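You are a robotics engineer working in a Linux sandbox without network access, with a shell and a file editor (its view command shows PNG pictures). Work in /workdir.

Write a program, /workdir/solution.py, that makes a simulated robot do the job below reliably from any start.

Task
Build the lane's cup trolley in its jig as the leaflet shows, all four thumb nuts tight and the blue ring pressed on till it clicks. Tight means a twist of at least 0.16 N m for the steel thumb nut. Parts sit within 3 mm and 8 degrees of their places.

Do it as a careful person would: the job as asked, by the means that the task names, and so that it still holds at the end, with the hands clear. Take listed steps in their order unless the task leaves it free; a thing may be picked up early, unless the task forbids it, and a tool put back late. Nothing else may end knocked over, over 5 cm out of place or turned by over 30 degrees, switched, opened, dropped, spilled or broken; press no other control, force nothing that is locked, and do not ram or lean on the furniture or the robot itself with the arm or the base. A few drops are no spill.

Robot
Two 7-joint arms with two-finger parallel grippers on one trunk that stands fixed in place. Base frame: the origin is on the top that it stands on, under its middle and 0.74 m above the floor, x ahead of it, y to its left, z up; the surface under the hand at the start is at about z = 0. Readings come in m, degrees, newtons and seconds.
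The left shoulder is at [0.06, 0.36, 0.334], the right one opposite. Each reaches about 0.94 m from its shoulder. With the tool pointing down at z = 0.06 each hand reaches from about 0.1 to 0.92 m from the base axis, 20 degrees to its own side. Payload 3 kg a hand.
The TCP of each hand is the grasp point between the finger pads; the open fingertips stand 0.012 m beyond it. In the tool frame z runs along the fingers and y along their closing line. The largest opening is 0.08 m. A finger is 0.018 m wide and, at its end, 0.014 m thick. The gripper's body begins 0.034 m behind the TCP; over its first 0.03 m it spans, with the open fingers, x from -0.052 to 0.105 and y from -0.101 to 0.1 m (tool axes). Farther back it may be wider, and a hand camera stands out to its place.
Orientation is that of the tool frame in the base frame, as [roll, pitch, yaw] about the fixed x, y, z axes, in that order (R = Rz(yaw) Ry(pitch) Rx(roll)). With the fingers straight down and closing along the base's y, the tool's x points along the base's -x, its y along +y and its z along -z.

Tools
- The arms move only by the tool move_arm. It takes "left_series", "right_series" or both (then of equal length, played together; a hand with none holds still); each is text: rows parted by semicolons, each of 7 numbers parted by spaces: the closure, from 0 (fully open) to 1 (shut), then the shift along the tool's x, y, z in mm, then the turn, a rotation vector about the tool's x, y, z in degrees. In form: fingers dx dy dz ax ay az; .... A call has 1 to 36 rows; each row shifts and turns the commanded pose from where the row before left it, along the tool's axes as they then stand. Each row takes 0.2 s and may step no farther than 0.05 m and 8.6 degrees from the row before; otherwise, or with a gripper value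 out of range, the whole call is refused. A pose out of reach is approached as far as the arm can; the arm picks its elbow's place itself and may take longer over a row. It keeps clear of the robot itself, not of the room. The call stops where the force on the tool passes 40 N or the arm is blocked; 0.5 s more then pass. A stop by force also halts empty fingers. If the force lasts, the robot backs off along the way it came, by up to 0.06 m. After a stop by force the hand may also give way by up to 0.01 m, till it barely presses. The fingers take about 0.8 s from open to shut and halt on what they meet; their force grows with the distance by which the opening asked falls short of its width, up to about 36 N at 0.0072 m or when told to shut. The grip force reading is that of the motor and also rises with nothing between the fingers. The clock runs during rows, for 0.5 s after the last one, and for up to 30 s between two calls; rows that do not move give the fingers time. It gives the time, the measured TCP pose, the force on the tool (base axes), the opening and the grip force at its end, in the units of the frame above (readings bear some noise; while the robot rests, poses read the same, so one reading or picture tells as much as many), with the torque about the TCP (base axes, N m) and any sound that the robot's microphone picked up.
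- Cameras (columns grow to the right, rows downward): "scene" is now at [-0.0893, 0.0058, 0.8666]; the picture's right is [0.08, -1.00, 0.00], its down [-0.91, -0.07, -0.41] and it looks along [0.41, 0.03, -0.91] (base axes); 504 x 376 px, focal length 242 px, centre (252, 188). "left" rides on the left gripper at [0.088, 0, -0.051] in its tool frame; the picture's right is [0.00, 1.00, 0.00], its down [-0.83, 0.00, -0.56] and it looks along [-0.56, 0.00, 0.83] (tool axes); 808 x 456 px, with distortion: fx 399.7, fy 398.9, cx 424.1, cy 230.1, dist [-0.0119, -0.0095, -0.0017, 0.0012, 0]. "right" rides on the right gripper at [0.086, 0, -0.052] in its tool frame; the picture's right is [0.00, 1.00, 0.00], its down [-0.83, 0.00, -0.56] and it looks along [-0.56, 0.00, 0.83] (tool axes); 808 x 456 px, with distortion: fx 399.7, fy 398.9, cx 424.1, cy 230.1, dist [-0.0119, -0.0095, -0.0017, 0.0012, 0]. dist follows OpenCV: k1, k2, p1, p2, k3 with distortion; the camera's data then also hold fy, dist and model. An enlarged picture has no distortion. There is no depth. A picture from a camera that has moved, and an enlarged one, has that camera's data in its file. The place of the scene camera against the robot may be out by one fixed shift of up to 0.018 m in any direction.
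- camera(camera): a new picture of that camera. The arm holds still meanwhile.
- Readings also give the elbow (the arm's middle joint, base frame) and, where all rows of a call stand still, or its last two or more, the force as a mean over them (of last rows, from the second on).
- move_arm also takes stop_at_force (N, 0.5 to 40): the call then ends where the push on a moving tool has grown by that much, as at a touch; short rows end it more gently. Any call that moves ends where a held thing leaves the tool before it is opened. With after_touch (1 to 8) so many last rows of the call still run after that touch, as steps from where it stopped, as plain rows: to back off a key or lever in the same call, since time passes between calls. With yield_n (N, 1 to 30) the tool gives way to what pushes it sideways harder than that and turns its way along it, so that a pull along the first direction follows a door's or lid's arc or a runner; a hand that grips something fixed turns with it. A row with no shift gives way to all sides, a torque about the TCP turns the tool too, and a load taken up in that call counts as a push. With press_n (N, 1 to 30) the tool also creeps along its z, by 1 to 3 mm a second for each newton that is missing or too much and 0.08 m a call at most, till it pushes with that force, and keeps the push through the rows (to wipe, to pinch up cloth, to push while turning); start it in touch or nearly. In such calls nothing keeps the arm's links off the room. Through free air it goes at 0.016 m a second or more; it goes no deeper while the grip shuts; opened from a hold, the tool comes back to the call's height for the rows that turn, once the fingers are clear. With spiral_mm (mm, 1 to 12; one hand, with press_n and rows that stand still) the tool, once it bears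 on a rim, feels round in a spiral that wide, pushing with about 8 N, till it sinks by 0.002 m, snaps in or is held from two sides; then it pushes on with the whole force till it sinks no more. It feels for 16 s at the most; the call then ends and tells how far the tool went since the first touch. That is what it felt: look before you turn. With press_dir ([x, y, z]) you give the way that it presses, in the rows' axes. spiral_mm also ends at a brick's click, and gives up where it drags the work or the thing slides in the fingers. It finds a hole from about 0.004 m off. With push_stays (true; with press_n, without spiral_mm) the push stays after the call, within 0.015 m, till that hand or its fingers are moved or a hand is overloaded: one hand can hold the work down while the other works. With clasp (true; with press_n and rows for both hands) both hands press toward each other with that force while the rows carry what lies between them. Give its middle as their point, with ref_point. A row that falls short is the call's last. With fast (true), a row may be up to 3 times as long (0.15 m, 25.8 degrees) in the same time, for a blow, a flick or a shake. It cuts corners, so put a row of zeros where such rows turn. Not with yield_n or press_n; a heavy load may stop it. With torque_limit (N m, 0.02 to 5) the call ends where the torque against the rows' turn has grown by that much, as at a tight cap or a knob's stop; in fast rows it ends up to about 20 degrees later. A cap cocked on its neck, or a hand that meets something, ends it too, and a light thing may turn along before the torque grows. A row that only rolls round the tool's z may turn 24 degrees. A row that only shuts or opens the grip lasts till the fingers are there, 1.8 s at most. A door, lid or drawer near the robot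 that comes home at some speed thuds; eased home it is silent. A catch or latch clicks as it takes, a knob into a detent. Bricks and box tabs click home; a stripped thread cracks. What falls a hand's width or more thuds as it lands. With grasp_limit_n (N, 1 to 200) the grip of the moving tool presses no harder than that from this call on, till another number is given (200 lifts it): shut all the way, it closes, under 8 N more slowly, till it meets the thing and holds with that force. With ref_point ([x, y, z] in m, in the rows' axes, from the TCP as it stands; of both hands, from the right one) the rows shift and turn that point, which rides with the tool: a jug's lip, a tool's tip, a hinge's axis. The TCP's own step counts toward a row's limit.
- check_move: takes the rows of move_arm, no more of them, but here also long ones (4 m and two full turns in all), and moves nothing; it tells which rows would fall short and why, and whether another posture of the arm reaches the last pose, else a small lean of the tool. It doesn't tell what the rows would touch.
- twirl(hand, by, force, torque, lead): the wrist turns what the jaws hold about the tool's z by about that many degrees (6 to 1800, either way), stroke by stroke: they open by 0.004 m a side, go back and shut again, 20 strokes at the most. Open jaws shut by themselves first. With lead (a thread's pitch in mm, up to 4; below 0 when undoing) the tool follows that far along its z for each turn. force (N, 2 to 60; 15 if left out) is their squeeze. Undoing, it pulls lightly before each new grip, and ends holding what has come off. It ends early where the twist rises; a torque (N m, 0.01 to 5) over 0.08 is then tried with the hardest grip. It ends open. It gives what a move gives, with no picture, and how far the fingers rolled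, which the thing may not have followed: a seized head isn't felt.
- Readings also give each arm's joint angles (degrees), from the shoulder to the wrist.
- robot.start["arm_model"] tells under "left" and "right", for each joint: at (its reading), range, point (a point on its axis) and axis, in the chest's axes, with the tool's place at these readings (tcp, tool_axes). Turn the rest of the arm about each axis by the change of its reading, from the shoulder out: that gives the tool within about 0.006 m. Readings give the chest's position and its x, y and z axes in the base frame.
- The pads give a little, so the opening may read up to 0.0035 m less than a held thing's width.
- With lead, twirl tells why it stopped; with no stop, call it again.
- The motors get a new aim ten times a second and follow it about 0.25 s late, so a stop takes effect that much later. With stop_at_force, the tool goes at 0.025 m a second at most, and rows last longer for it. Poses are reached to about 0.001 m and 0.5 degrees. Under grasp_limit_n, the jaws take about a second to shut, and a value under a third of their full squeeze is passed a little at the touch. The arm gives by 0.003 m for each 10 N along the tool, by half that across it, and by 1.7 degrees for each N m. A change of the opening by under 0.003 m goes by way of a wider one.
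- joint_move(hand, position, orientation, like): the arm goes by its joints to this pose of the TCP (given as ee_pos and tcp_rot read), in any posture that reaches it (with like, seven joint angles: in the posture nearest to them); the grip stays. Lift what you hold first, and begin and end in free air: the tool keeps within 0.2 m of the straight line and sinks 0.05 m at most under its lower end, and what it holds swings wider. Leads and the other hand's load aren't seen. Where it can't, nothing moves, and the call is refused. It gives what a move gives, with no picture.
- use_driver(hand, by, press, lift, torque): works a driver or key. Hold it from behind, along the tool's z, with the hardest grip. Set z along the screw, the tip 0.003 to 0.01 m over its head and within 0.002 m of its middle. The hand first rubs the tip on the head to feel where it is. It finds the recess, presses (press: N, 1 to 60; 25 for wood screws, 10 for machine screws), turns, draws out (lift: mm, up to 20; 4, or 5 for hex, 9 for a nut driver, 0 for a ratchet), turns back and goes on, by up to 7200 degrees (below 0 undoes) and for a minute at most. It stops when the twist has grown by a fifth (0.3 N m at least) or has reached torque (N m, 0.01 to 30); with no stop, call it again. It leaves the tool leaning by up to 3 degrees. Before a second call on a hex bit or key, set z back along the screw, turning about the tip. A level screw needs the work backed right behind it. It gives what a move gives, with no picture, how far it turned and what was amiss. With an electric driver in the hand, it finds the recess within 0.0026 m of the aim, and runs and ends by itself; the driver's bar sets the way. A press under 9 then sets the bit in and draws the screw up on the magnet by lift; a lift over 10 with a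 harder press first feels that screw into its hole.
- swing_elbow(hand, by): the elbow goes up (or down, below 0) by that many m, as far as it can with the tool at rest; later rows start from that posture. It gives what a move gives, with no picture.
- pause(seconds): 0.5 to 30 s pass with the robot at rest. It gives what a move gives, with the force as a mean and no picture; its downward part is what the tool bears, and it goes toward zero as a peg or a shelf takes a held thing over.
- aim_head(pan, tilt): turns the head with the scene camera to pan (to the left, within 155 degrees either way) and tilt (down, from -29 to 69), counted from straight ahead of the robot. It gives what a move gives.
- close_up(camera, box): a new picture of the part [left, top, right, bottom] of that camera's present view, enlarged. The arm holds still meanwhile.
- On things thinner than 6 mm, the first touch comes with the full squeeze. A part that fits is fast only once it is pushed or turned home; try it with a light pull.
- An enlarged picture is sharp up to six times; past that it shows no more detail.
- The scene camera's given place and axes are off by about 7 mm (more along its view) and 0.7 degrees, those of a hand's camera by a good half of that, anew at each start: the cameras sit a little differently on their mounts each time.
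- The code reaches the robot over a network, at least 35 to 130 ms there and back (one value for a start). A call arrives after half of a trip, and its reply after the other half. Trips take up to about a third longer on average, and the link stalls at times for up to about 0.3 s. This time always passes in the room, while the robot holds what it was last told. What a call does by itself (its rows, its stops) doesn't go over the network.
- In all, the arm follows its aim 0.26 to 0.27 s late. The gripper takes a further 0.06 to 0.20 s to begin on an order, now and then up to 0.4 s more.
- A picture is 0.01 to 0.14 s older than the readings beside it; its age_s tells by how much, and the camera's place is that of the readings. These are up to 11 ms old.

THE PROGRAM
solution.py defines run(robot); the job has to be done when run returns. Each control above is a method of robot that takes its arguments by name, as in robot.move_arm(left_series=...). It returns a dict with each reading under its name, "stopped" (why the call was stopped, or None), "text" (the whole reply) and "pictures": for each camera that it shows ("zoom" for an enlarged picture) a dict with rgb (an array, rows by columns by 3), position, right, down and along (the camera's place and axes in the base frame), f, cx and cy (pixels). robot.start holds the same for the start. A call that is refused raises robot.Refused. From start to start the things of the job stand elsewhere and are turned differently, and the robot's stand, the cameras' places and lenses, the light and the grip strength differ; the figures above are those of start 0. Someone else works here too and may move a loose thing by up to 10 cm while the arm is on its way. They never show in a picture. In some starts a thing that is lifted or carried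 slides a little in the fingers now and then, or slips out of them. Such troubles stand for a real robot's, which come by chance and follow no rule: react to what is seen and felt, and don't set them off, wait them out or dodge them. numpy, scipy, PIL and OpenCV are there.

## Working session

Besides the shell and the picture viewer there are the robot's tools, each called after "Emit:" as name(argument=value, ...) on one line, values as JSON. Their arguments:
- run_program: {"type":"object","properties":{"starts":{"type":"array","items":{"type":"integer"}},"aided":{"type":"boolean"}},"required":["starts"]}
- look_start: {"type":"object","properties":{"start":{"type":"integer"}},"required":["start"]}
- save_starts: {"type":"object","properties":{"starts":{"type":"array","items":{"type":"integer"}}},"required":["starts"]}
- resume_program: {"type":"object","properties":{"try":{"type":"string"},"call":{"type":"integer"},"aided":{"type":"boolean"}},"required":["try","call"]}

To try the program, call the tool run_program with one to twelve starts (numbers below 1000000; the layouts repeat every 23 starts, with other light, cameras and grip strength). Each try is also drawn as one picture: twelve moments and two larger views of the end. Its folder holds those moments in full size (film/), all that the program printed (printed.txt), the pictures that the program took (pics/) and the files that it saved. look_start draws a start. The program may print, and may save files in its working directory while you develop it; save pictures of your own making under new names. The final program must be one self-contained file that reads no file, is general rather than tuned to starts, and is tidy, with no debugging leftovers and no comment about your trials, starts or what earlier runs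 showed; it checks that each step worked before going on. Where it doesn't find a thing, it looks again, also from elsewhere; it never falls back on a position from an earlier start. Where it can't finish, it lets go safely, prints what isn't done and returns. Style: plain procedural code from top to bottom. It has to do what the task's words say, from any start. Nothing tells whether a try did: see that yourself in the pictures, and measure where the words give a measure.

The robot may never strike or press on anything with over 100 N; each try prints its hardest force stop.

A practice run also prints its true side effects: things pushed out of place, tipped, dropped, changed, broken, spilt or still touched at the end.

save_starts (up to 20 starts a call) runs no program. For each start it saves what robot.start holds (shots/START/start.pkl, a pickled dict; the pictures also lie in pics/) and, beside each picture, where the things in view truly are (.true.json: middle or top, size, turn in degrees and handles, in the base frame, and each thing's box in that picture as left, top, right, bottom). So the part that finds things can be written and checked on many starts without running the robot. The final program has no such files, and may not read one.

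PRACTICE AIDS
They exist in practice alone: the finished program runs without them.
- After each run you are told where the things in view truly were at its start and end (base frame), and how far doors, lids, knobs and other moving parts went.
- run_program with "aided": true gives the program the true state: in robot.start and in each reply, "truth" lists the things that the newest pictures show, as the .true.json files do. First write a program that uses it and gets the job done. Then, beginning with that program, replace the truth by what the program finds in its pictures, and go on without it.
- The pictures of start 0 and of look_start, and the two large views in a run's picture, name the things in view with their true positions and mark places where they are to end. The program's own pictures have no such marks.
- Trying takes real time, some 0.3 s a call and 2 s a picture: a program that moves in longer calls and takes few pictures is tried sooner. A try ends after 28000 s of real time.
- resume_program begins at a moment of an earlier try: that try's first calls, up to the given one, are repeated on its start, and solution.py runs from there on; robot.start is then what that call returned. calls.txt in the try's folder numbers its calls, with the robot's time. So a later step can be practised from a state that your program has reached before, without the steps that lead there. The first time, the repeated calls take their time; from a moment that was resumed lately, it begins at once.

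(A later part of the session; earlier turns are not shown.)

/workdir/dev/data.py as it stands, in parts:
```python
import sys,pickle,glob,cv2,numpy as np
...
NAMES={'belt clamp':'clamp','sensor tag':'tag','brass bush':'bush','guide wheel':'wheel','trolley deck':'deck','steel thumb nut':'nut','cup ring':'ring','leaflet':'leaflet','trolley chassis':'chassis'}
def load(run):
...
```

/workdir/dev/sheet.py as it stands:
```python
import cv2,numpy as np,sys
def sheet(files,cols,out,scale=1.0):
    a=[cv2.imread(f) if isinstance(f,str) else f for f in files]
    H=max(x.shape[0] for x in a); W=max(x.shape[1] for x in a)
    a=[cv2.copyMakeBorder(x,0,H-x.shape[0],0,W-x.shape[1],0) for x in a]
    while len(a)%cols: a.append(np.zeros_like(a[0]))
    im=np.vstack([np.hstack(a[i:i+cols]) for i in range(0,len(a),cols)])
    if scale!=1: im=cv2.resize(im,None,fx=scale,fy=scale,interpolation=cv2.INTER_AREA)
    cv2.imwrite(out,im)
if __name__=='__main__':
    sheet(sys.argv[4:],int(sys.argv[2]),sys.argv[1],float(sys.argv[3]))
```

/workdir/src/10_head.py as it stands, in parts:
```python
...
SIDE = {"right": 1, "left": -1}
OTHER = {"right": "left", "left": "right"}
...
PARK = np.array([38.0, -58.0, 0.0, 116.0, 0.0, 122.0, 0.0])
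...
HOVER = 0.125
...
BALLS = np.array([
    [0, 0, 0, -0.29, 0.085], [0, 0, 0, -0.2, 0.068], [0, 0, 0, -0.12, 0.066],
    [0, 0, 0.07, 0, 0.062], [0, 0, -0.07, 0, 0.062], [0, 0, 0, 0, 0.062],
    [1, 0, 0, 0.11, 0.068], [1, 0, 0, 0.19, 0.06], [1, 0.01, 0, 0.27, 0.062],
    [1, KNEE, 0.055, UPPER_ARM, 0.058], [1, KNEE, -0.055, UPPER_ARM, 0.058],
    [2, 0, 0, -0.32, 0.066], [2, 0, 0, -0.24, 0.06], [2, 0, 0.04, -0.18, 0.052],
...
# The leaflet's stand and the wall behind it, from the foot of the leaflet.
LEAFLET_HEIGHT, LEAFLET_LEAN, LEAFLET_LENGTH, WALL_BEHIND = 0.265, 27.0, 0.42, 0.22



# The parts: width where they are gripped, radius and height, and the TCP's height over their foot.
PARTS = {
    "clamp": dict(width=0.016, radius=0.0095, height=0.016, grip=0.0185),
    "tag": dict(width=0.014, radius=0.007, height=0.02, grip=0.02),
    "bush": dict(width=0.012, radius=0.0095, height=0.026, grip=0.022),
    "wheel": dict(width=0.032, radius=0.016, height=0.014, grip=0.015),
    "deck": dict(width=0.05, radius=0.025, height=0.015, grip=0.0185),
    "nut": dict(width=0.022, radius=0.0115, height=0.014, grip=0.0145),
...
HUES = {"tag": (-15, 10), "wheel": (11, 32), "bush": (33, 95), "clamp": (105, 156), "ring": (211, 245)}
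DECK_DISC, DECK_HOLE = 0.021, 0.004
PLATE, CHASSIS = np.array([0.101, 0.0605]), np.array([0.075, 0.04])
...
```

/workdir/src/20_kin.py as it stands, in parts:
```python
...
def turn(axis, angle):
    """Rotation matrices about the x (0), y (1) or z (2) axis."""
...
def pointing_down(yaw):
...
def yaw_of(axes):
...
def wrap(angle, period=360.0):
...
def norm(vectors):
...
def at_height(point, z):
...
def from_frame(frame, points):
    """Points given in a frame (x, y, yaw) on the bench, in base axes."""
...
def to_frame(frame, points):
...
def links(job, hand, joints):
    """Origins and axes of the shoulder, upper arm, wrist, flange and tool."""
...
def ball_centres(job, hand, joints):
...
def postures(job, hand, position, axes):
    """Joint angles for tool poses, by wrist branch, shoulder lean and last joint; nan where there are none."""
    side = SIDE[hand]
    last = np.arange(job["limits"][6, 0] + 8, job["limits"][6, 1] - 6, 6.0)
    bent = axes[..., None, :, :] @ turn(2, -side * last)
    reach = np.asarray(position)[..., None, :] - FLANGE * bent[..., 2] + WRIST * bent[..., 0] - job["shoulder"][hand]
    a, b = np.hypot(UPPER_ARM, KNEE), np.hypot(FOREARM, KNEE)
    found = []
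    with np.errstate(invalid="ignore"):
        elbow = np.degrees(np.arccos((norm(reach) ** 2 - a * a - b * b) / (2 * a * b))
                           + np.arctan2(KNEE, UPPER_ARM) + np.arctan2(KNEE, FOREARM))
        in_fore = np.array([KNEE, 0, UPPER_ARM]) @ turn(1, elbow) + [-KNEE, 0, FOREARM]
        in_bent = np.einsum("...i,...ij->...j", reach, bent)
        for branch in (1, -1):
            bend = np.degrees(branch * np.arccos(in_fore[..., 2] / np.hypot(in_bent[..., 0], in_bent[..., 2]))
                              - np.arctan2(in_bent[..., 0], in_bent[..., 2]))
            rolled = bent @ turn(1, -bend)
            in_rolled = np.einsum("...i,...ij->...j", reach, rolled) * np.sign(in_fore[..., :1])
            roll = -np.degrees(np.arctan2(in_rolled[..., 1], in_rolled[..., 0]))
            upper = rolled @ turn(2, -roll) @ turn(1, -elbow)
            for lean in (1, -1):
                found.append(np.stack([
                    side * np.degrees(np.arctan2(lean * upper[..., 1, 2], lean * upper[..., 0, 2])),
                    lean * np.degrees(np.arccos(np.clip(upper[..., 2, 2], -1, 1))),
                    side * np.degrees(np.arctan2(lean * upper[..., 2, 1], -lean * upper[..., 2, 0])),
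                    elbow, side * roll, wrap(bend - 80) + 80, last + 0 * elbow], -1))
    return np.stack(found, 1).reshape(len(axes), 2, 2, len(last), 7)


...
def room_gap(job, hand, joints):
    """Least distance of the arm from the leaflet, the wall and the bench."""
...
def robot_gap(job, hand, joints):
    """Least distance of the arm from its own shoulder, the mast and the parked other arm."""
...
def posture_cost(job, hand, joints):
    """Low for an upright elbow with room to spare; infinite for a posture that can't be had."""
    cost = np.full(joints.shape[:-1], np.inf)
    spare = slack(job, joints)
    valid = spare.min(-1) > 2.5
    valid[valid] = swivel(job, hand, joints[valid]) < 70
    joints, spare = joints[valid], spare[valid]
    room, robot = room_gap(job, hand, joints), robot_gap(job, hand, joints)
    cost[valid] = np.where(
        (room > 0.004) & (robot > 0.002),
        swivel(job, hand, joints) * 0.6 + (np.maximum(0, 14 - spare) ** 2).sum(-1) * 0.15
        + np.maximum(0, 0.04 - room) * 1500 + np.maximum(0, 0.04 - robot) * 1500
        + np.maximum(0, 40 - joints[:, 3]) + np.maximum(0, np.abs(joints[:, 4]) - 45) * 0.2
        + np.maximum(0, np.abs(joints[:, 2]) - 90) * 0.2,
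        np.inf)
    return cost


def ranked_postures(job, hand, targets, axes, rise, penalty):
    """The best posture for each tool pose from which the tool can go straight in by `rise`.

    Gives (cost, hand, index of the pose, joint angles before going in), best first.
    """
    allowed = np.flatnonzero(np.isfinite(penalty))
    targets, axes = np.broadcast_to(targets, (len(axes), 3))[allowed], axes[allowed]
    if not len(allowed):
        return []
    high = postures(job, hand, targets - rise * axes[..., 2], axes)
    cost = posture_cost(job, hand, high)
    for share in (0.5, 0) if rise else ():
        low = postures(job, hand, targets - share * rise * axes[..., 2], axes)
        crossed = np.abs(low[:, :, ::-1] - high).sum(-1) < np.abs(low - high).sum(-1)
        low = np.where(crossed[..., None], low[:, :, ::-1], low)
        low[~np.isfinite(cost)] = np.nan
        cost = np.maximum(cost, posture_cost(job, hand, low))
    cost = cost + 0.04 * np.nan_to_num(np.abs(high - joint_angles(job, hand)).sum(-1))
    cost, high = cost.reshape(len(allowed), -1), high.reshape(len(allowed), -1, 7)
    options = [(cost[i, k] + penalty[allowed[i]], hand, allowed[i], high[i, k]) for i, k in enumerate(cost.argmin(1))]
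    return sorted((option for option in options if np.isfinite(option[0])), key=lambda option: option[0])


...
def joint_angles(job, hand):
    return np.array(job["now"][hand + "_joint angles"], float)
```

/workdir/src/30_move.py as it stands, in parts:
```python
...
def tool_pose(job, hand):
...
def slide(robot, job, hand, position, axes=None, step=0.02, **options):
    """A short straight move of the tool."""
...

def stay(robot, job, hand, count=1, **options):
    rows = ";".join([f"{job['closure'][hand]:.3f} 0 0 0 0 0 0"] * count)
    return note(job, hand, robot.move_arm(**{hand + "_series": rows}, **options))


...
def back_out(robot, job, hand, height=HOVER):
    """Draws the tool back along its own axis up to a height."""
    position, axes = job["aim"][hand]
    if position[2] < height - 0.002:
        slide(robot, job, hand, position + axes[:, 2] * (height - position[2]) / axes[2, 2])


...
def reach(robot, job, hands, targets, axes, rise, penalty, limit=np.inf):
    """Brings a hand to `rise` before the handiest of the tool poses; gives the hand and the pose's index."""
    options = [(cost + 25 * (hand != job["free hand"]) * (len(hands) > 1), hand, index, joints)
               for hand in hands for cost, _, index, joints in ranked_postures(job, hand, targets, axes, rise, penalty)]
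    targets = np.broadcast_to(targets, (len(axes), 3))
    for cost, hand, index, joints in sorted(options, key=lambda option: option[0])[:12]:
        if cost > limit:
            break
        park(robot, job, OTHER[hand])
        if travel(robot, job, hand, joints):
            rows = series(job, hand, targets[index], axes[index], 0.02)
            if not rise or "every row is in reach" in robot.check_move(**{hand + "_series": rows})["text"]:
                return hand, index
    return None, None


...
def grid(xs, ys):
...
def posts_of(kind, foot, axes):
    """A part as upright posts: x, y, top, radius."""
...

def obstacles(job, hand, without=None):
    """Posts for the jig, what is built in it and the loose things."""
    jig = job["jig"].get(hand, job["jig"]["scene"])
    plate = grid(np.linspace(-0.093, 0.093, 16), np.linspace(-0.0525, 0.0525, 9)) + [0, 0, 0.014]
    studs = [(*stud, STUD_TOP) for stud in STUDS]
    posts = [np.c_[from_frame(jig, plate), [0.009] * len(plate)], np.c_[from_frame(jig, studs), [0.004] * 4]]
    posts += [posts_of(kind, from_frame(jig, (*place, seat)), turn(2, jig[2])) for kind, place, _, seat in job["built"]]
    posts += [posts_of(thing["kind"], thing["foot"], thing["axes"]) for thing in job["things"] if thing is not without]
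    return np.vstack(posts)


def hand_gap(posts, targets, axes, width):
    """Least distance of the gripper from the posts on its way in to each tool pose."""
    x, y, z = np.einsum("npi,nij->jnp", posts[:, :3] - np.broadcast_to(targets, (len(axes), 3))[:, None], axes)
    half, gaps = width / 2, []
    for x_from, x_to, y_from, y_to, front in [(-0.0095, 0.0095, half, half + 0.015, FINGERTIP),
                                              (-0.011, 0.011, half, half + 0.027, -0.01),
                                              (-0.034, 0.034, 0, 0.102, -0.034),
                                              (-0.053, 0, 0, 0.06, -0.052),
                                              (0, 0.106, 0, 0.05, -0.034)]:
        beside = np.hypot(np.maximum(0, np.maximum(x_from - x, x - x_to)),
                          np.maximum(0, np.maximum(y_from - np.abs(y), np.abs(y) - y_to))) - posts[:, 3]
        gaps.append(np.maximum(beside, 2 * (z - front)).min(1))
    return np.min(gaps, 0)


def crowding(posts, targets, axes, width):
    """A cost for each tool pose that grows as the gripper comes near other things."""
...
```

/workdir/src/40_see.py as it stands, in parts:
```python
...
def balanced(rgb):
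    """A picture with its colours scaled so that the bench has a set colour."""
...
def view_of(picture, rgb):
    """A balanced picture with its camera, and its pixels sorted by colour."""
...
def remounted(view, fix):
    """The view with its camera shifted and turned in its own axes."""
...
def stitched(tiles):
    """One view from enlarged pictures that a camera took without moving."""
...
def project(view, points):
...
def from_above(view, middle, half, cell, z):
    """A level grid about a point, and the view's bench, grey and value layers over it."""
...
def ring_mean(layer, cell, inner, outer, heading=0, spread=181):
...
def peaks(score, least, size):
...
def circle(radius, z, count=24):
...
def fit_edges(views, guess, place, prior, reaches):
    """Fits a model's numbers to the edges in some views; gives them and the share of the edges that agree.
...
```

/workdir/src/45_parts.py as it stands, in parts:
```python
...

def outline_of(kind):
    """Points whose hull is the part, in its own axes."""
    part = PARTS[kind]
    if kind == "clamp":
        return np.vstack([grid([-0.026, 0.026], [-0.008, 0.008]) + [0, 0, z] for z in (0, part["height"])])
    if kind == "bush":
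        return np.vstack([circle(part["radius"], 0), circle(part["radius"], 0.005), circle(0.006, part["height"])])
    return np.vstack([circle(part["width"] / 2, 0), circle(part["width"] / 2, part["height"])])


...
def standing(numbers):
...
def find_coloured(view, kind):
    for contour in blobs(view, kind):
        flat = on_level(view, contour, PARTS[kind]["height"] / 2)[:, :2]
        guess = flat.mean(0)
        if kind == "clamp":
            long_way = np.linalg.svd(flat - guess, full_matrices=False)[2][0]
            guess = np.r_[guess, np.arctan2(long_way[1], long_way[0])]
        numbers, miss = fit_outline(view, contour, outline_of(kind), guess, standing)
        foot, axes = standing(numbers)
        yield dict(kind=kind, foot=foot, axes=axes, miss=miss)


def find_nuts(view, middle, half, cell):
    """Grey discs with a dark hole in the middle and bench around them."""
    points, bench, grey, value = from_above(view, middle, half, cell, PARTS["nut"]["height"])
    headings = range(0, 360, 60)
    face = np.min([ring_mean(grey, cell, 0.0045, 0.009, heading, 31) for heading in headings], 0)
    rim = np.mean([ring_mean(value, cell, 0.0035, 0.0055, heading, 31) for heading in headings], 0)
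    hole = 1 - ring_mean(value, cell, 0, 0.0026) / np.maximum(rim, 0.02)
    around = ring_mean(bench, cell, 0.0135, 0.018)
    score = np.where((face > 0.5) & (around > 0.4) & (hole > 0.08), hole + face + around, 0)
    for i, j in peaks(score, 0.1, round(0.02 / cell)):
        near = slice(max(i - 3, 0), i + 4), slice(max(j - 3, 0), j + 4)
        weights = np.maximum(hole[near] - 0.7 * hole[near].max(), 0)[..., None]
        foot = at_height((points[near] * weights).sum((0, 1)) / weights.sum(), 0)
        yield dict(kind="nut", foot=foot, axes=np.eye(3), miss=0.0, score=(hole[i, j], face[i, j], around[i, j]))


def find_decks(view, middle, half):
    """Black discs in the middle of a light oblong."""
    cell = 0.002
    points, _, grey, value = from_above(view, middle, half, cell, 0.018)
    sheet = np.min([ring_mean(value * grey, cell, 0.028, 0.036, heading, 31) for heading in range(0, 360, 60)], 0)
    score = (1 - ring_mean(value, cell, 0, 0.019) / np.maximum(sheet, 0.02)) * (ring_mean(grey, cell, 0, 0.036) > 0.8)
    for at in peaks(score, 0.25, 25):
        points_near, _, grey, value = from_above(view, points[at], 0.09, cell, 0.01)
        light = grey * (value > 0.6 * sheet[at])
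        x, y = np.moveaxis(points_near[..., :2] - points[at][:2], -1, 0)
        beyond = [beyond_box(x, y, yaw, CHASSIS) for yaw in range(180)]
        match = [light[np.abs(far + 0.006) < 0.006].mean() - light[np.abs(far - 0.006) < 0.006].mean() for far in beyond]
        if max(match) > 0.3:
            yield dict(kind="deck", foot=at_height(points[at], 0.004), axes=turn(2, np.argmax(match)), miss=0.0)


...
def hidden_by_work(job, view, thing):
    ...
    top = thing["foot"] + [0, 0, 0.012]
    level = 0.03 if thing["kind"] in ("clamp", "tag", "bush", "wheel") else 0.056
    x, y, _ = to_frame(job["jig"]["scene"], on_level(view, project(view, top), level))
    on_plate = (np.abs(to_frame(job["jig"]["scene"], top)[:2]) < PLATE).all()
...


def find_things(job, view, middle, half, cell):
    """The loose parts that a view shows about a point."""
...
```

View /tmp/v.png

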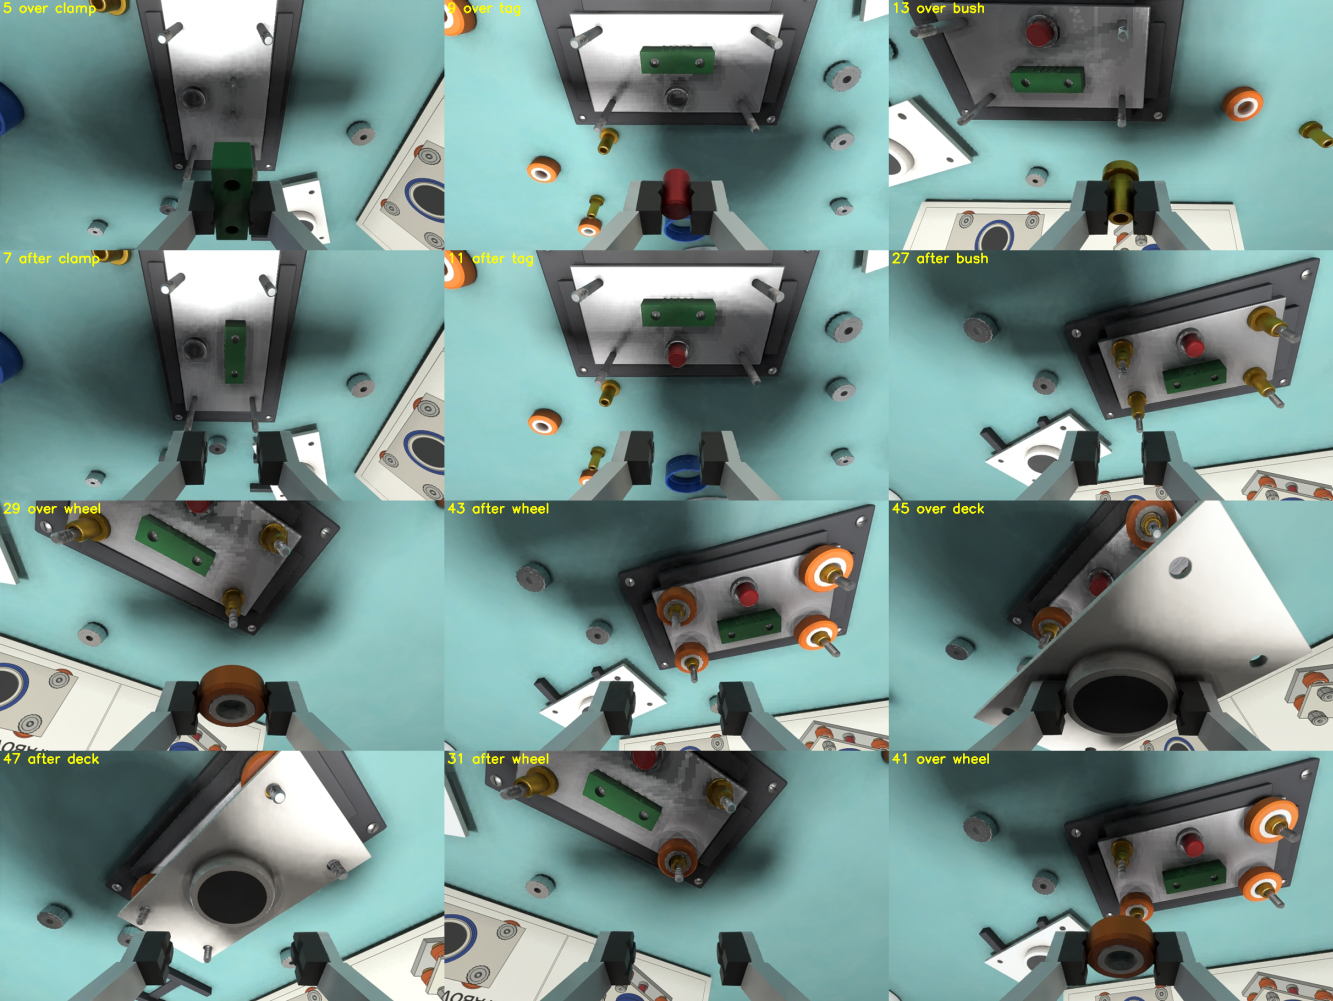

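```bash
cd /workdir; python3 - <<'E'
import re
p='src/20_kin.py'; s=open(p).read()
s=s.replace('''    """Joint angles for tool poses, by wrist branch, shoulder lean and last joint; nan where there are none."""''','''    """Joint angles for tool poses, by wrist branch, shoulder lean and last joint; nan where there are none."""''')
s=s.replace("valid = spare.min(-1) > 2.5\n","valid = (spare.min(-1) > 2.5) & (np.abs(joints[..., 4]) < 100)\n")
s=s.replace("from which the tool can go straight in by `rise`.","from which the tool can go straight down by `rise`.").replace("joint angles before going in","joint angles before going down")
s=s.replace("targets - rise * axes[..., 2], axes)","targets + [0, 0, rise], axes)").replace("targets - share * rise * axes[..., 2], axes)","targets + [0, 0, share * rise], axes)")
open(p,'w').write(s)
p='src/30_move.py'; s=open(p).read()
s=s.replace('''    """Draws the tool back along its own axis up to a height."""
    position, axes = job["aim"][hand]
    if position[2] < height - 0.002:
        slide(robot, job, hand, position + axes[:, 2] * (height - position[2]) / axes[2, 2])
''','''    """Draws the tool straight up to a height."""
    position = job["aim"][hand][0]
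    if position[2] < height - 0.002:
        slide(robot, job, hand, at_height(position, height))
''')
s=s.replace('''def obstacles(job, hand, without=None):
    """Posts for the jig, what is built in it and the loose things."""
    jig = job["jig"].get(hand, job["jig"]["scene"])
''','''def obstacles(job, without=None):
    """Posts for the jig, what is built in it and the loose things."""
    jig = job["jig"]
''')
open(p,'w').write(s)
p='src/45_parts.py'; s=open(p).read()
s=s.replace('job["jig"]["scene"]','job["jig"]')
open(p,'w').write(s)
E
cat > dev/plan.py <<'E'
exec(open('/workdir/dev/data.py').read())
import json,time
LIM=np.array([[-164.0, 164.0], [-99.0, 99.0], [-164.0, 164.0], [6.0, 174.0], [-164.0, 164.0], [-33.0, 179.0], [-209.0, 119.0]])
def layout(n):
    st=pickle.load(open(f'/workdir/shots/{n}/start.pkl','rb'))
    T={}
    for f in glob.glob(f'/workdir/shots/{n}/pics/000_*.true.json'):
        for t in json.load(open(f))['things']: T[tuple(t['centre'])]=dict(t,kind=NAMES[t['name']])
    T=list(T.values())
    L=[t for t in T if t['kind']=='leaflet']; yaw=L[0]['yaw'] if L else -135
    jig=(0.3677,0.1273,-135) if yaw<-90 else (0.3677,-0.1273,-45)
    job=dict(now=st,built=[],jig=jig,limits=LIM,shoulder={'right':np.array([.06,-.36,.334]),'left':np.array([.06,.36,.334])})
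    job['leaflet']=(*from_frame((*L[0]['centre'][:2],yaw),[0,-.0965,0])[:2],yaw) if L else (*from_frame(jig,[0,.19,0])[:2],jig[2])
    job['free hand']='left' if job['leaflet'][1]<0 else 'right'
    job['things']=[dict(kind=t['kind'],foot=at_height(t['centre'],t['centre'][2]-t['size'][2]/2),axes=turn(2,t['yaw'])) for t in T if t['kind'] in PARTS]
    return st,job
STARTS=[0,1,25]+list(range(3,23))
E
cat > /tmp/a.py <<'E'
exec(open('/workdir/dev/plan.py').read())
order=['clamp','tag','bush','wheel','deck','nut','ring']
for n in STARTS:
    st,job=layout(n); out=[]
    gaps=[]
    for h in SIDE:
        way=np.linspace(joint_angles(job,h),PARK,30)
        p,a=tool_pose(job,h); P=postures(job,h,at_height(p,max(p[2],.37))[None],a[None]).reshape(-1,7); q=P[np.nanargmin(np.abs(P-joint_angles(job,h)).sum(1))]
        gaps.append(room_gap(job,h,np.linspace(q,PARK,30)).min())
    job['now']={h+'_joint angles':PARK for h in SIDE}
    allt=sorted(job['things'],key=lambda t:order.index(t['kind']))
    for k,t in enumerate(allt):
        job['things']=[x for x in allt if order.index(x['kind'])>=order.index(t['kind'])]
        P=PARTS[t['kind']]; res={}
        for lean in (0,12,-12,24,-20):
            yaws=np.array([0,180.]) if t['kind']=='clamp' else np.arange(0,360,15.)
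            axes=t['axes']@pointing_down(yaws)@turn(1,lean); tg=t['foot']+[0,0,P['grip']]
            pen=crowding(obstacles(job,t),tg,axes,min(.078,P['width']+.016))
            res[lean]=[round(min([o[0] for o in ranked_postures(job,h,tg,axes,HOVER-P['grip'],pen)]+[999])) for h in (job['free hand'],OTHER[job['free hand']])]
            if lean==0 and min(res[0])<90: break
        if len(res)>1: out.append((t['kind'],t['foot'][:2].tolist(),round(pen.min()) if np.isfinite(pen.min()) else 'inf',res))
    print(n,len(allt),job['free hand'],np.round(gaps,2),np.round(to_frame(job['jig'],[*job['leaflet'][:2],0])[:2],2),*out,sep=' ')
E
time python3 /tmp/a.py
```

```text
0 13 left [0.14 0.24] [0.   0.19]
1 10 left [0.24 0.  ] [0.05 0.2 ] ('wheel', [0.115, 0.021], 0, {0: [999, 999], 12: [999, 999], -12: [69, 72], 24: [999, 999], -20: [58, 53]})
25 11 left [0.07 0.24] [0.01 0.19]
3 14 left [0.16 0.24] [-0.   0.2]
4 11 left [0.1  0.24] [0.   0.19]
5 11 left [0.24 0.13] [0.05 0.19]
6 11 left [0.1  0.24] [0.01 0.19] ('clamp', [0.516, 0.077], 0, {0: [999, 999], 12: [999, 999], -12: [999, 999], 24: [999, 999], -20: [999, 999]})
7 11 left [0.02 0.24] [0.   0.19]
8 12 right [0.09 0.24] [-0.05  0.18]
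9 15 left [0.11 0.24] [-0.01  0.2 ]
10 10 left [0.02 0.24] [0.   0.19]
11 13 left [0.12 0.24] [0.01 0.2 ]
12 11 left [0.02 0.24] [0.   0.19]
13 12 left [0.1  0.24] [0.01 0.2 ]
14 13 left [0.16 0.24] [0.   0.19]
15 12 left [0.01 0.24] [0.   0.19] ('nut', [0.108, -0.025], 0, {0: [999, 999], 12: [999, 999], -12: [79, 76], 24: [999, 999], -20: [60, 66]})
16 10 left [0.11 0.24] [0.   0.19] ('wheel', [0.332, 0.394], 0, {0: [133, 999], 12: [27, 19], -12: [34, 13], 24: [11, 19], -20: [21, 12]})
17 13 left [0.12 0.24] [-0.   0.2]
18 12 left [0.09 0.24] [0.02 0.19]
19 10 right [0.1  0.24] [-0.05  0.2 ]
20 14 right [0.1  0.24] [-0.05  0.18]
21 8 right [0.01 0.24] [-0.02  0.2 ]
22 11 left [0.03 0.24] [0.   0.18] ('wheel', [0.323, 0.41], 0, {0: [999, 999], 12: [35, 24], -12: [42, 18], 24: [12, 21], -20: [24, 20]})
real	1m1.462s
user	0m55.634s
sys	0m5.547s
```

```bash
cd /workdir; sed -i "s/job\['free hand'\]='left' if job\['leaflet'\]\[1\]<0 else 'right'/job['free hand']=min(SIDE,key=lambda h:to_frame(job['leaflet'],job['shoulder'][h])[1])/" dev/plan.py; cat > /tmp/a.py <<'E'
exec(open('/workdir/dev/plan.py').read())
for n in STARTS:
    st,job=layout(n); h=OTHER[job['free hand']]
    p,a=tool_pose(job,h); P=postures(job,h,at_height(p,max(p[2],.37))[None],a[None]).reshape(-1,7); q=P[np.nanargmin(np.abs(P-joint_angles(job,h)).sum(1))]
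    g=room_gap(job,h,np.linspace(q,PARK,8))
    if g.min()<0.08: print(n,h,p,room_gap(job,h,joint_angles(job,h)).round(2),g.round(2),links(job,h,np.linspace(q,PARK,8))[0][:,4,2].round(2))
    if n==6: print(to_frame(job['leaflet'],[.516,.077,0]),[yaw_of(-t['axes']) for t in job['things'] if t['kind']=='clamp'],job['leaflet'])
E
python3 /tmp/a.py
```

```text
1 left [0.6121 0.0937 0.3379] 0.0 [0.   0.02 0.04 0.06 0.09 0.11 0.14 0.17] [0.37 0.43 0.48 0.53 0.58 0.61 0.63 0.64]
25 right [0.6308 0.026  0.2518] 0.02 [0.07 0.08 0.09 0.1  0.11 0.12 0.13 0.14] [0.37 0.45 0.52 0.58 0.61 0.64 0.65 0.64]
[-0.0832 -0.052   0.    ] [np.float64(21.0)] (np.float64(0.4955837092673201), np.float64(-0.018965467250706747), -134.0)
7 right [ 0.6135 -0.063   0.3184] 0.02 [0.02 0.04 0.06 0.08 0.11 0.13 0.14 0.16] [0.37 0.44 0.5  0.55 0.59 0.62 0.64 0.64]
10 right [ 0.6651 -0.0094  0.3134] 0.02 [0.02 0.05 0.08 0.1  0.12 0.14 0.15 0.16] [0.37 0.45 0.52 0.58 0.62 0.64 0.65 0.64]
12 right [ 0.666  -0.0026  0.2912] 0.02 [0.02 0.04 0.07 0.1  0.12 0.14 0.16 0.17] [0.37 0.45 0.52 0.58 0.62 0.64 0.65 0.64]
15 right [ 0.5302 -0.1565  0.3151] 0.01 [0.01 0.04 0.07 0.1  0.13 0.15 0.16 0.16] [0.37 0.42 0.48 0.52 0.56 0.6  0.62 0.64]
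21 right [ 0.6639 -0.0317  0.3408] 0.01 [0.01 0.04 0.06 0.09 0.11 0.13 0.15 0.17] [0.37 0.45 0.52 0.57 0.61 0.64 0.64 0.64]
22 right [ 0.5803 -0.0598  0.3279] 0.03 [0.03 0.05 0.08 0.1  0.11 0.12 0.13 0.12] [0.37 0.43 0.49 0.54 0.58 0.61 0.63 0.64]
```

```bash
cd /workdir; cat > /tmp/a.py <<'E'
exec(open('/workdir/dev/plan.py').read())
for n in STARTS:
    st,job=layout(n); o=[]
    for h in SIDE:
        way=np.linspace(joint_angles(job,h),PARK,30); g=room_gap(job,h,way)
        oth=ball_centres(job,OTHER[h],joint_angles(job,OTHER[h])); c=ball_centres(job,h,way)
        d=(norm(c[:,:,None]-oth)-BALLS[:,4,None]-BALLS[:,4]).min((1,2))
        o+=[round(g[0],2),round(g.min()-g[0],3),round(d[0],2),round(d.min(),2),round(robot_gap(job,h,way).min(),2),'|']
    print(n,*o)
E
python3 /tmp/a.py
```

```text
0 0.1 0.0 0.24 0.24 0.11 | 0.29 -0.043 0.24 0.13 0.11 |
1 0.27 -0.025 0.3 0.24 0.11 | 0.0 0.0 0.3 0.3 0.11 |
25 0.02 0.0 0.27 0.27 0.11 | 0.26 -0.014 0.27 0.22 0.11 |
3 0.15 0.0 0.22 0.22 0.11 | 0.29 -0.047 0.22 0.1 0.11 |
4 0.11 0.0 0.14 0.14 0.11 | 0.29 -0.049 0.14 0.08 0.11 |
5 0.29 -0.049 0.23 0.11 0.11 | 0.11 0.0 0.23 0.22 0.11 |
6 0.1 0.0 0.24 0.24 0.11 | 0.27 -0.028 0.24 0.16 0.11 |
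7 0.02 0.0 0.33 0.32 0.11 | 0.29 -0.047 0.33 0.21 0.11 |
8 0.09 0.0 0.28 0.28 0.11 | 0.3 -0.051 0.28 0.17 0.11 |
9 0.06 0.0 0.33 0.33 0.11 | 0.29 -0.041 0.33 0.21 0.11 |
10 0.02 0.0 0.27 0.27 0.11 | 0.29 -0.048 0.27 0.18 0.11 |
11 0.05 0.0 0.2 0.2 0.11 | 0.29 -0.05 0.2 0.1 0.11 |
12 0.02 0.0 0.28 0.27 0.11 | 0.28 -0.034 0.28 0.22 0.11 |
13 0.04 0.0 0.25 0.25 0.11 | 0.29 -0.043 0.25 0.16 0.11 |
14 0.12 0.0 0.26 0.26 0.11 | 0.28 -0.035 0.26 0.15 0.11 |
15 0.01 0.0 0.32 0.3 0.11 | 0.29 -0.05 0.32 0.22 0.11 |
16 0.06 0.0 0.27 0.27 0.11 | 0.29 -0.041 0.27 0.16 0.11 |
17 0.07 0.0 0.33 0.32 0.11 | 0.28 -0.038 0.33 0.21 0.11 |
18 0.07 0.0 0.32 0.31 0.11 | 0.29 -0.047 0.32 0.18 0.11 |
19 0.07 0.0 0.27 0.27 0.11 | 0.29 -0.045 0.27 0.16 0.11 |
20 0.05 0.0 0.29 0.28 0.11 | 0.29 -0.045 0.29 0.17 0.11 |
21 0.01 0.0 0.31 0.3 0.11 | 0.29 -0.047 0.31 0.2 0.11 |
22 0.03 0.0 0.27 0.26 0.11 | 0.29 -0.049 0.27 0.17 0.11 |
```

```bash
cd /workdir; python3 - <<'E'
p='src/10_head.py'; s=open(p).read()
s=s.replace("DECK_DISC, DECK_HOLE = 0.021, 0.004","CLAMP_LENGTH, DECK_DISC, DECK_HOLE, SOCKET = 0.052, 0.021, 0.0036, 0.0105")
s=s.replace('"deck": dict(width=0.05, radius=0.025,','"deck": dict(width=0.052, radius=0.026,')
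s=s.replace("0.42, 0.22\n\n\n\n","0.42, 0.22\n\n")
s=s.rstrip('\n')+'\n\n\n'
open(p,'w').write(s)

p='src/30_move.py'; s=open(p).read()
s=s.replace("    half, gaps = width / 2, []","    half, gaps = np.reshape(width, (-1, 1)) / 2, []")
s=s.replace('''def stay(robot''','''def line_up(robot, job, hand, position, axes):
    """A straight move, after which the aim is corrected by what the arm missed."""
    slide(robot, job, hand, position, axes)
    for _ in range(2):
        reached, turned = tool_pose(job, hand)
        if norm((position - reached)[:2]) < 0.0005 and abs(wrap(yaw_of(axes) - yaw_of(turned))) < 0.3:
            break
        aim, aim_axes = job["aim"][hand]
        slide(robot, job, hand, aim + at_height(position - reached, 0), turn(2, yaw_of(axes) - yaw_of(turned)) @ aim_axes)


def stay(robot''')
s=s.replace('''    options = [(cost + 25 * (hand != job["free hand"]) * (len(hands) > 1), hand, index, joints)
               for hand in hands for cost, _, index, joints in ranked_postures(job, hand, targets, axes, rise, penalty)]''','''    options = [(cost + 25 * (hand != hands[0]), hand, index, joints)
               for hand in hands for cost, _, index, joints in ranked_postures(job, hand, targets, axes, rise, penalty)]''')
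s=s.replace('''    posts += [posts_of(thing["kind"], thing["foot"], thing["axes"]) for thing in job["things"] if thing is not without]
''','''    posts += [thing["clutter"] if thing is without else posts_of(thing["kind"], thing["foot"], thing["axes"])
              for thing in job["things"]]
''')
open(p,'w').write(s)

p='src/45_parts.py'; s=open(p).read()
a=s.index('def find_nuts'); b=s.index('def find_decks')
s=s[:a]+'''def find_nuts(view, middle, half, cell):
    """Grey discs with bench around them."""
    top = circle(PARTS["nut"]["width"] / 2, PARTS["nut"]["height"], 48)
    points, bench, grey, _ = from_above(view, middle, half, cell, top[0, 2])
    face = np.min([ring_mean(grey, cell, 0.005, 0.0095, heading, 31) for heading in range(0, 360, 60)], 0)
    score = face * ring_mean(bench, cell, 0.0125, 0.016)

    def place(numbers, _):
        return view, top + at_height(numbers, 0), circle(1, 0, 48), np.zeros(48), np.ones(48, bool)

    for at in peaks(score, 0.4, round(0.02 / cell)):
        numbers, share = fit_edges([view], points[at][:2], place, 300, (3, 2))
        yield loose("nut", at_height(numbers, 0), np.eye(3), 0.003 * (1 - share) + 0.004 * (1 - score[at]))


'''+s[b:]
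s=s.replace('''        foot, axes = standing(numbers)
        yield dict(kind=kind, foot=foot, axes=axes, miss=miss)''','''        yield loose(kind, *standing(numbers), miss)''')
s=s.replace('''yield dict(kind="deck", foot=at_height(points[at], 0.004), axes=turn(2, np.argmax(match)), miss=0.0)''','''yield loose("deck", at_height(points[at], 0.004), turn(2, np.argmax(match)), 0.0)''')
s=s.replace('''def outline_of''','''def loose(kind, foot, axes, miss):
    """A part on the bench; `miss` tells by how much its picture differs from what it should be."""
    return dict(kind=kind, foot=foot, axes=axes, miss=miss, tries=0, clutter=np.zeros((0, 4)))


def outline_of''')
s=s.replace('grid([-0.026, 0.026], [-0.008, 0.008])','grid([-1, 1], [-1, 1]) * [CLAMP_LENGTH / 2, part["width"] / 2, 0]').replace('''+ [0, 0, z] for z in (0, part["height"])])''','''+ [0, 0, z]
                          for z in (0, part["height"])])''')
open(p,'w').write(s)
E
cat > dev/p.py <<'E'
exec(open('/workdir/dev/data.py').read())
import time,collections
CAL=pickle.load(open('dev/cal.pkl','rb'))
for run in sorted(glob.glob('runs/020_*')):
    S=load(run); fix,J,jig,L=CAL[run]
    job=dict(jig=jig,leaflet=L,shoulder={'right':np.array([.06,-.36,.334]),'left':np.array([.06,.36,.334])})
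    v=stitched([s['pic'] for s in S if s['tag']=='tile']); t=time.time()
    th=find_things(job,v,np.array([0.4,0,0]),0.56,0.001)
    TT={tuple(t['centre']):t for s in S for t in s['T']}.values()
    def err(x,sh=0):
        c=[t for t in TT if t['kind']==x['kind']]; t=min(c,key=lambda t:norm((t['centre']-x['foot'])[:2]))
        return (x['foot']+sh-t['centre'])[:2]*1000,t
    sh=np.array([J[0]-jig[0],J[1]-jig[1],0])
    print(run,round(time.time()-t,1),[(x['kind'][0],round(norm(err(x,sh)[0])),round(float(x['miss'])*1000,1)) for x in th])
    job['jig']=J; job['leaflet']=(L[0]+sh[0],L[1]+sh[1],L[2])
    for s in S:
        if not s['tag'].startswith('hover'): continue
        v=remounted(view_of(s['pic'],balanced(s['pic']['rgb'])),fix); v['clear rows']=320
        p=np.array(s['now'][s['cam']+'_ee_pos']); t=time.time()
        th=find_things(job,v,p,0.15,0.0005); k=s['tag'][6:]
        c=[x for x in th if x['kind']==k]
        if not c: print('   MISSED',k); continue
        x=min(c,key=lambda x:norm(x['foot']-p)); e,T=err(x); o=''
        print('  ',k,e.round(1),round(x['miss']*1000,2),o,'|',[(y['kind'][0],round(norm(err(y)[0])),round(float(y['miss'])*1000,1),int(project(v,y['foot'])[1])) for y in th if y is not x and(y['kind']=='nut' or norm(err(y)[0])>3 or y['miss']>0.0015)])
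E
python3 dev/p.py
```

```text
runs/020_start1 2.6 [('d', 5, 0.0), ('n', 4, 0.3), ('n', 1, 0.0), ('n', 6, 1.0), ('n', 9, 0.9), ('n', 146, 4.2), ('n', 105, 4.0), ('n', 161, 4.1), ('n', 187, 4.1), ('n', 65, 4.2), ('n', 151, 3.9), ('t', 4, 1.2), ('w', 3, 0.4), ('w', 3, 0.5), ('w', 4, 0.7), ('w', 5, 0.6), ('b', 2, 0.6), ('b', 2, 0.6), ('b', 3, 0.4), ('b', 2, 1.0), ('c', 4, 0.8), ('r', 6, 0.8)]
   clamp [-0.9 -0.3] 0.53  | [('b', 1, 3.3, 4)]
   bush [ 0.1 -1. ] 0.33  | []
   deck [-1.8 -2.3] 0.0  | [('n', 3, 1.4, 75), ('n', 2, 0.9, 288), ('n', 106, 4.1, 272), ('n', 74, 4.6, 222), ('n', 69, 3.6, 353)]
   nut [ 0.8 -1. ] 1.31  | [('b', 3, 0.4, 335)]
   nut [-0.  -0.1] 1.19  | [('n', 2, 0.1, 303), ('n', 78, 4.0, 129), ('n', 71, 4.7, 212), ('n', 92, 4.5, 217)]
   ring [ 1.5 -0.6] 1.32  | []
runs/020_start15 2.5 [('d', 4, 0.0), ('n', 2, 0.4), ('n', 1, 0.5), ('n', 2, 0.5), ('n', 6, 0.2), ('n', 141, 3.6), ('n', 56, 3.9), ('n', 272, 4.0), ('n', 106, 4.1), ('n', 35, 4.1), ('n', 161, 4.4), ('t', 10, 0.5), ('w', 7, 0.5), ('w', 3, 0.5), ('w', 6, 0.6), ('w', 9, 0.6), ('b', 4, 0.5), ('b', 2, 1.1), ('b', 7, 0.8), ('c', 10, 0.5), ('r', 4, 0.6)]
   clamp [-0.4  0.9] 0.28  | []
   tag [0.1 1. ] 0.17  | []
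   bush [-1.1 -0.9] 0.39  | [('d', 10, 0.0, 235), ('n', 2, 1.6, 116)]
   wheel [-0.3 -0.6] 0.34  | [('b', 1, 3.5, 18)]
   deck [-4.2 -1.8] 0.0  | []
   nut [-1.6 -0.3] 1.13  | [('n', 1, 0.7, 209), ('n', 1, 0.5, 268), ('r', 3, 1.1, 88)]
   nut [ 1.2 -2.1] 0.81  | [('n', 2, 1.2, 111), ('n', 96, 4.8, 78)]
   ring [-1.3 -0.6] 3.18  | [('n', 1, 1.0, 180), ('n', 2, 1.0, 274), ('n', 166, 4.8, 35), ('n', 103, 4.7, 86), ('n', 126, 5.2, 66), ('n', 148, 5.1, 49)]
runs/020_start3 2.8 [('d', 1, 0.0), ('n', 1, 0.9), ('n', 1, 0.1), ('n', 1, 0.9), ('n', 1, 0.0), ('n', 131, 3.8), ('n', 149, 3.8), ('n', 181, 4.4), ('t', 1, 0.4), ('w', 3, 0.5), ('w', 2, 0.5), ('w', 0, 0.5), ('w', 1, 0.5), ('b', 2, 0.5), ('b', 1, 0.4), ('b', 1, 1.3), ('b', 1, 0.6), ('c', 4, 0.8), ('r', 2, 0.7)]
   clamp [-0.1  0.8] 0.68  | [('w', 3, 0.8, 215)]
   tag [-0.6  0.7] 0.31  | []
   wheel [0.4 0.4] 0.52  | []
   deck [-4.2 -0.3] 0.0  | [('n', 2, 2.5, 21), ('n', 182, 4.3, 265)]
   nut [ 0.5 -0.8] 1.57  | [('n', 2, 1.3, 85), ('n', 2, 1.3, 85), ('n', 2, 1.2, 85), ('n', 2, 1.5, 85)]
   nut [1.3 1.4] 1.39  | [('n', 2, 0.4, 50), ('n', 95, 4.3, 219)]
   ring [-0.5  0.2] 0.8  | [('n', 179, 4.4, 63)]
runs/020_start4 3.0 [('d', 2, 0.0), ('n', 5, 0.3), ('n', 5, 0.1), ('n', 5, 0.6), ('n', 4, 0.5), ('n', 113, 4.2), ('n', 69, 4.1), ('n', 64, 3.9), ('n', 223, 3.9), ('n', 30, 3.9), ('t', 5, 0.5), ('w', 2, 0.7), ('w', 5, 0.7), ('w', 6, 0.6), ('w', 3, 1.0), ('b', 3, 1.5), ('b', 5, 1.2), ('b', 4, 0.9), ('b', 4, 1.2), ('c', 5, 0.5), ('r', 8, 3.6)]
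   clamp [0.7 0.3] 1.08  | [('n', 1, 2.1, 225), ('b', 1, 5.7, 325)]
   tag [0.7 0.9] 0.27  | [('w', 4, 0.6, 307)]
   bush [-1.2 -0.3] 0.48  | [('n', 2, 1.5, 198), ('n', 2, 2.9, 13), ('n', 77, 4.8, 64), ('n', 122, 4.5, 340), ('n', 28, 4.3, 339)]
   wheel [1.1 0.2] 0.46  | [('n', 2, 2.1, 57), ('c', 6, 5.1, 52)]
   nut [0.1 0.4] 1.54  | [('n', 119, 3.8, 159), ('n', 71, 5.0, 60), ('n', 112, 4.9, 92), ('b', 2, 3.7, 95), ('b', 11, 13.6, 9)]
   ring [-1.2  0.5] 0.81  | [('n', 2, 1.1, 237), ('n', 178, 4.0, 159), ('n', 162, 4.1, 46)]
```

```bash
cd /workdir; cat > /tmp/a.py <<'E'
exec(open('/workdir/dev/data.py').read())
ims=[]
for run,kind in (('runs/020_start15','bush'),('runs/020_start4','ring')):
    S=load(run)
    v=stitched([s['pic'] for s in S if s['tag']=='tile'])
    TT={tuple(t['centre']):t for s in S for t in s['T'] if t['kind']==kind}.values()
    im=(np.clip(v['rgb'],0,1)*255).astype(np.uint8)[...,::-1].copy()
    m=im.copy(); m[v['colours'][kind]]=(255,0,255)
    for t in TT:
        u,w=project(v,np.array(t['centre'])).astype(int)
        ims.append(cv2.resize(np.vstack([x[w-50:w+50,u-50:u+50] for x in (im,m)]),None,fx=2.4,fy=2.4))
sheet(ims,5,'/tmp/v.png',1)
E
python3 /tmp/a.py
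```

```text
(no output)
```

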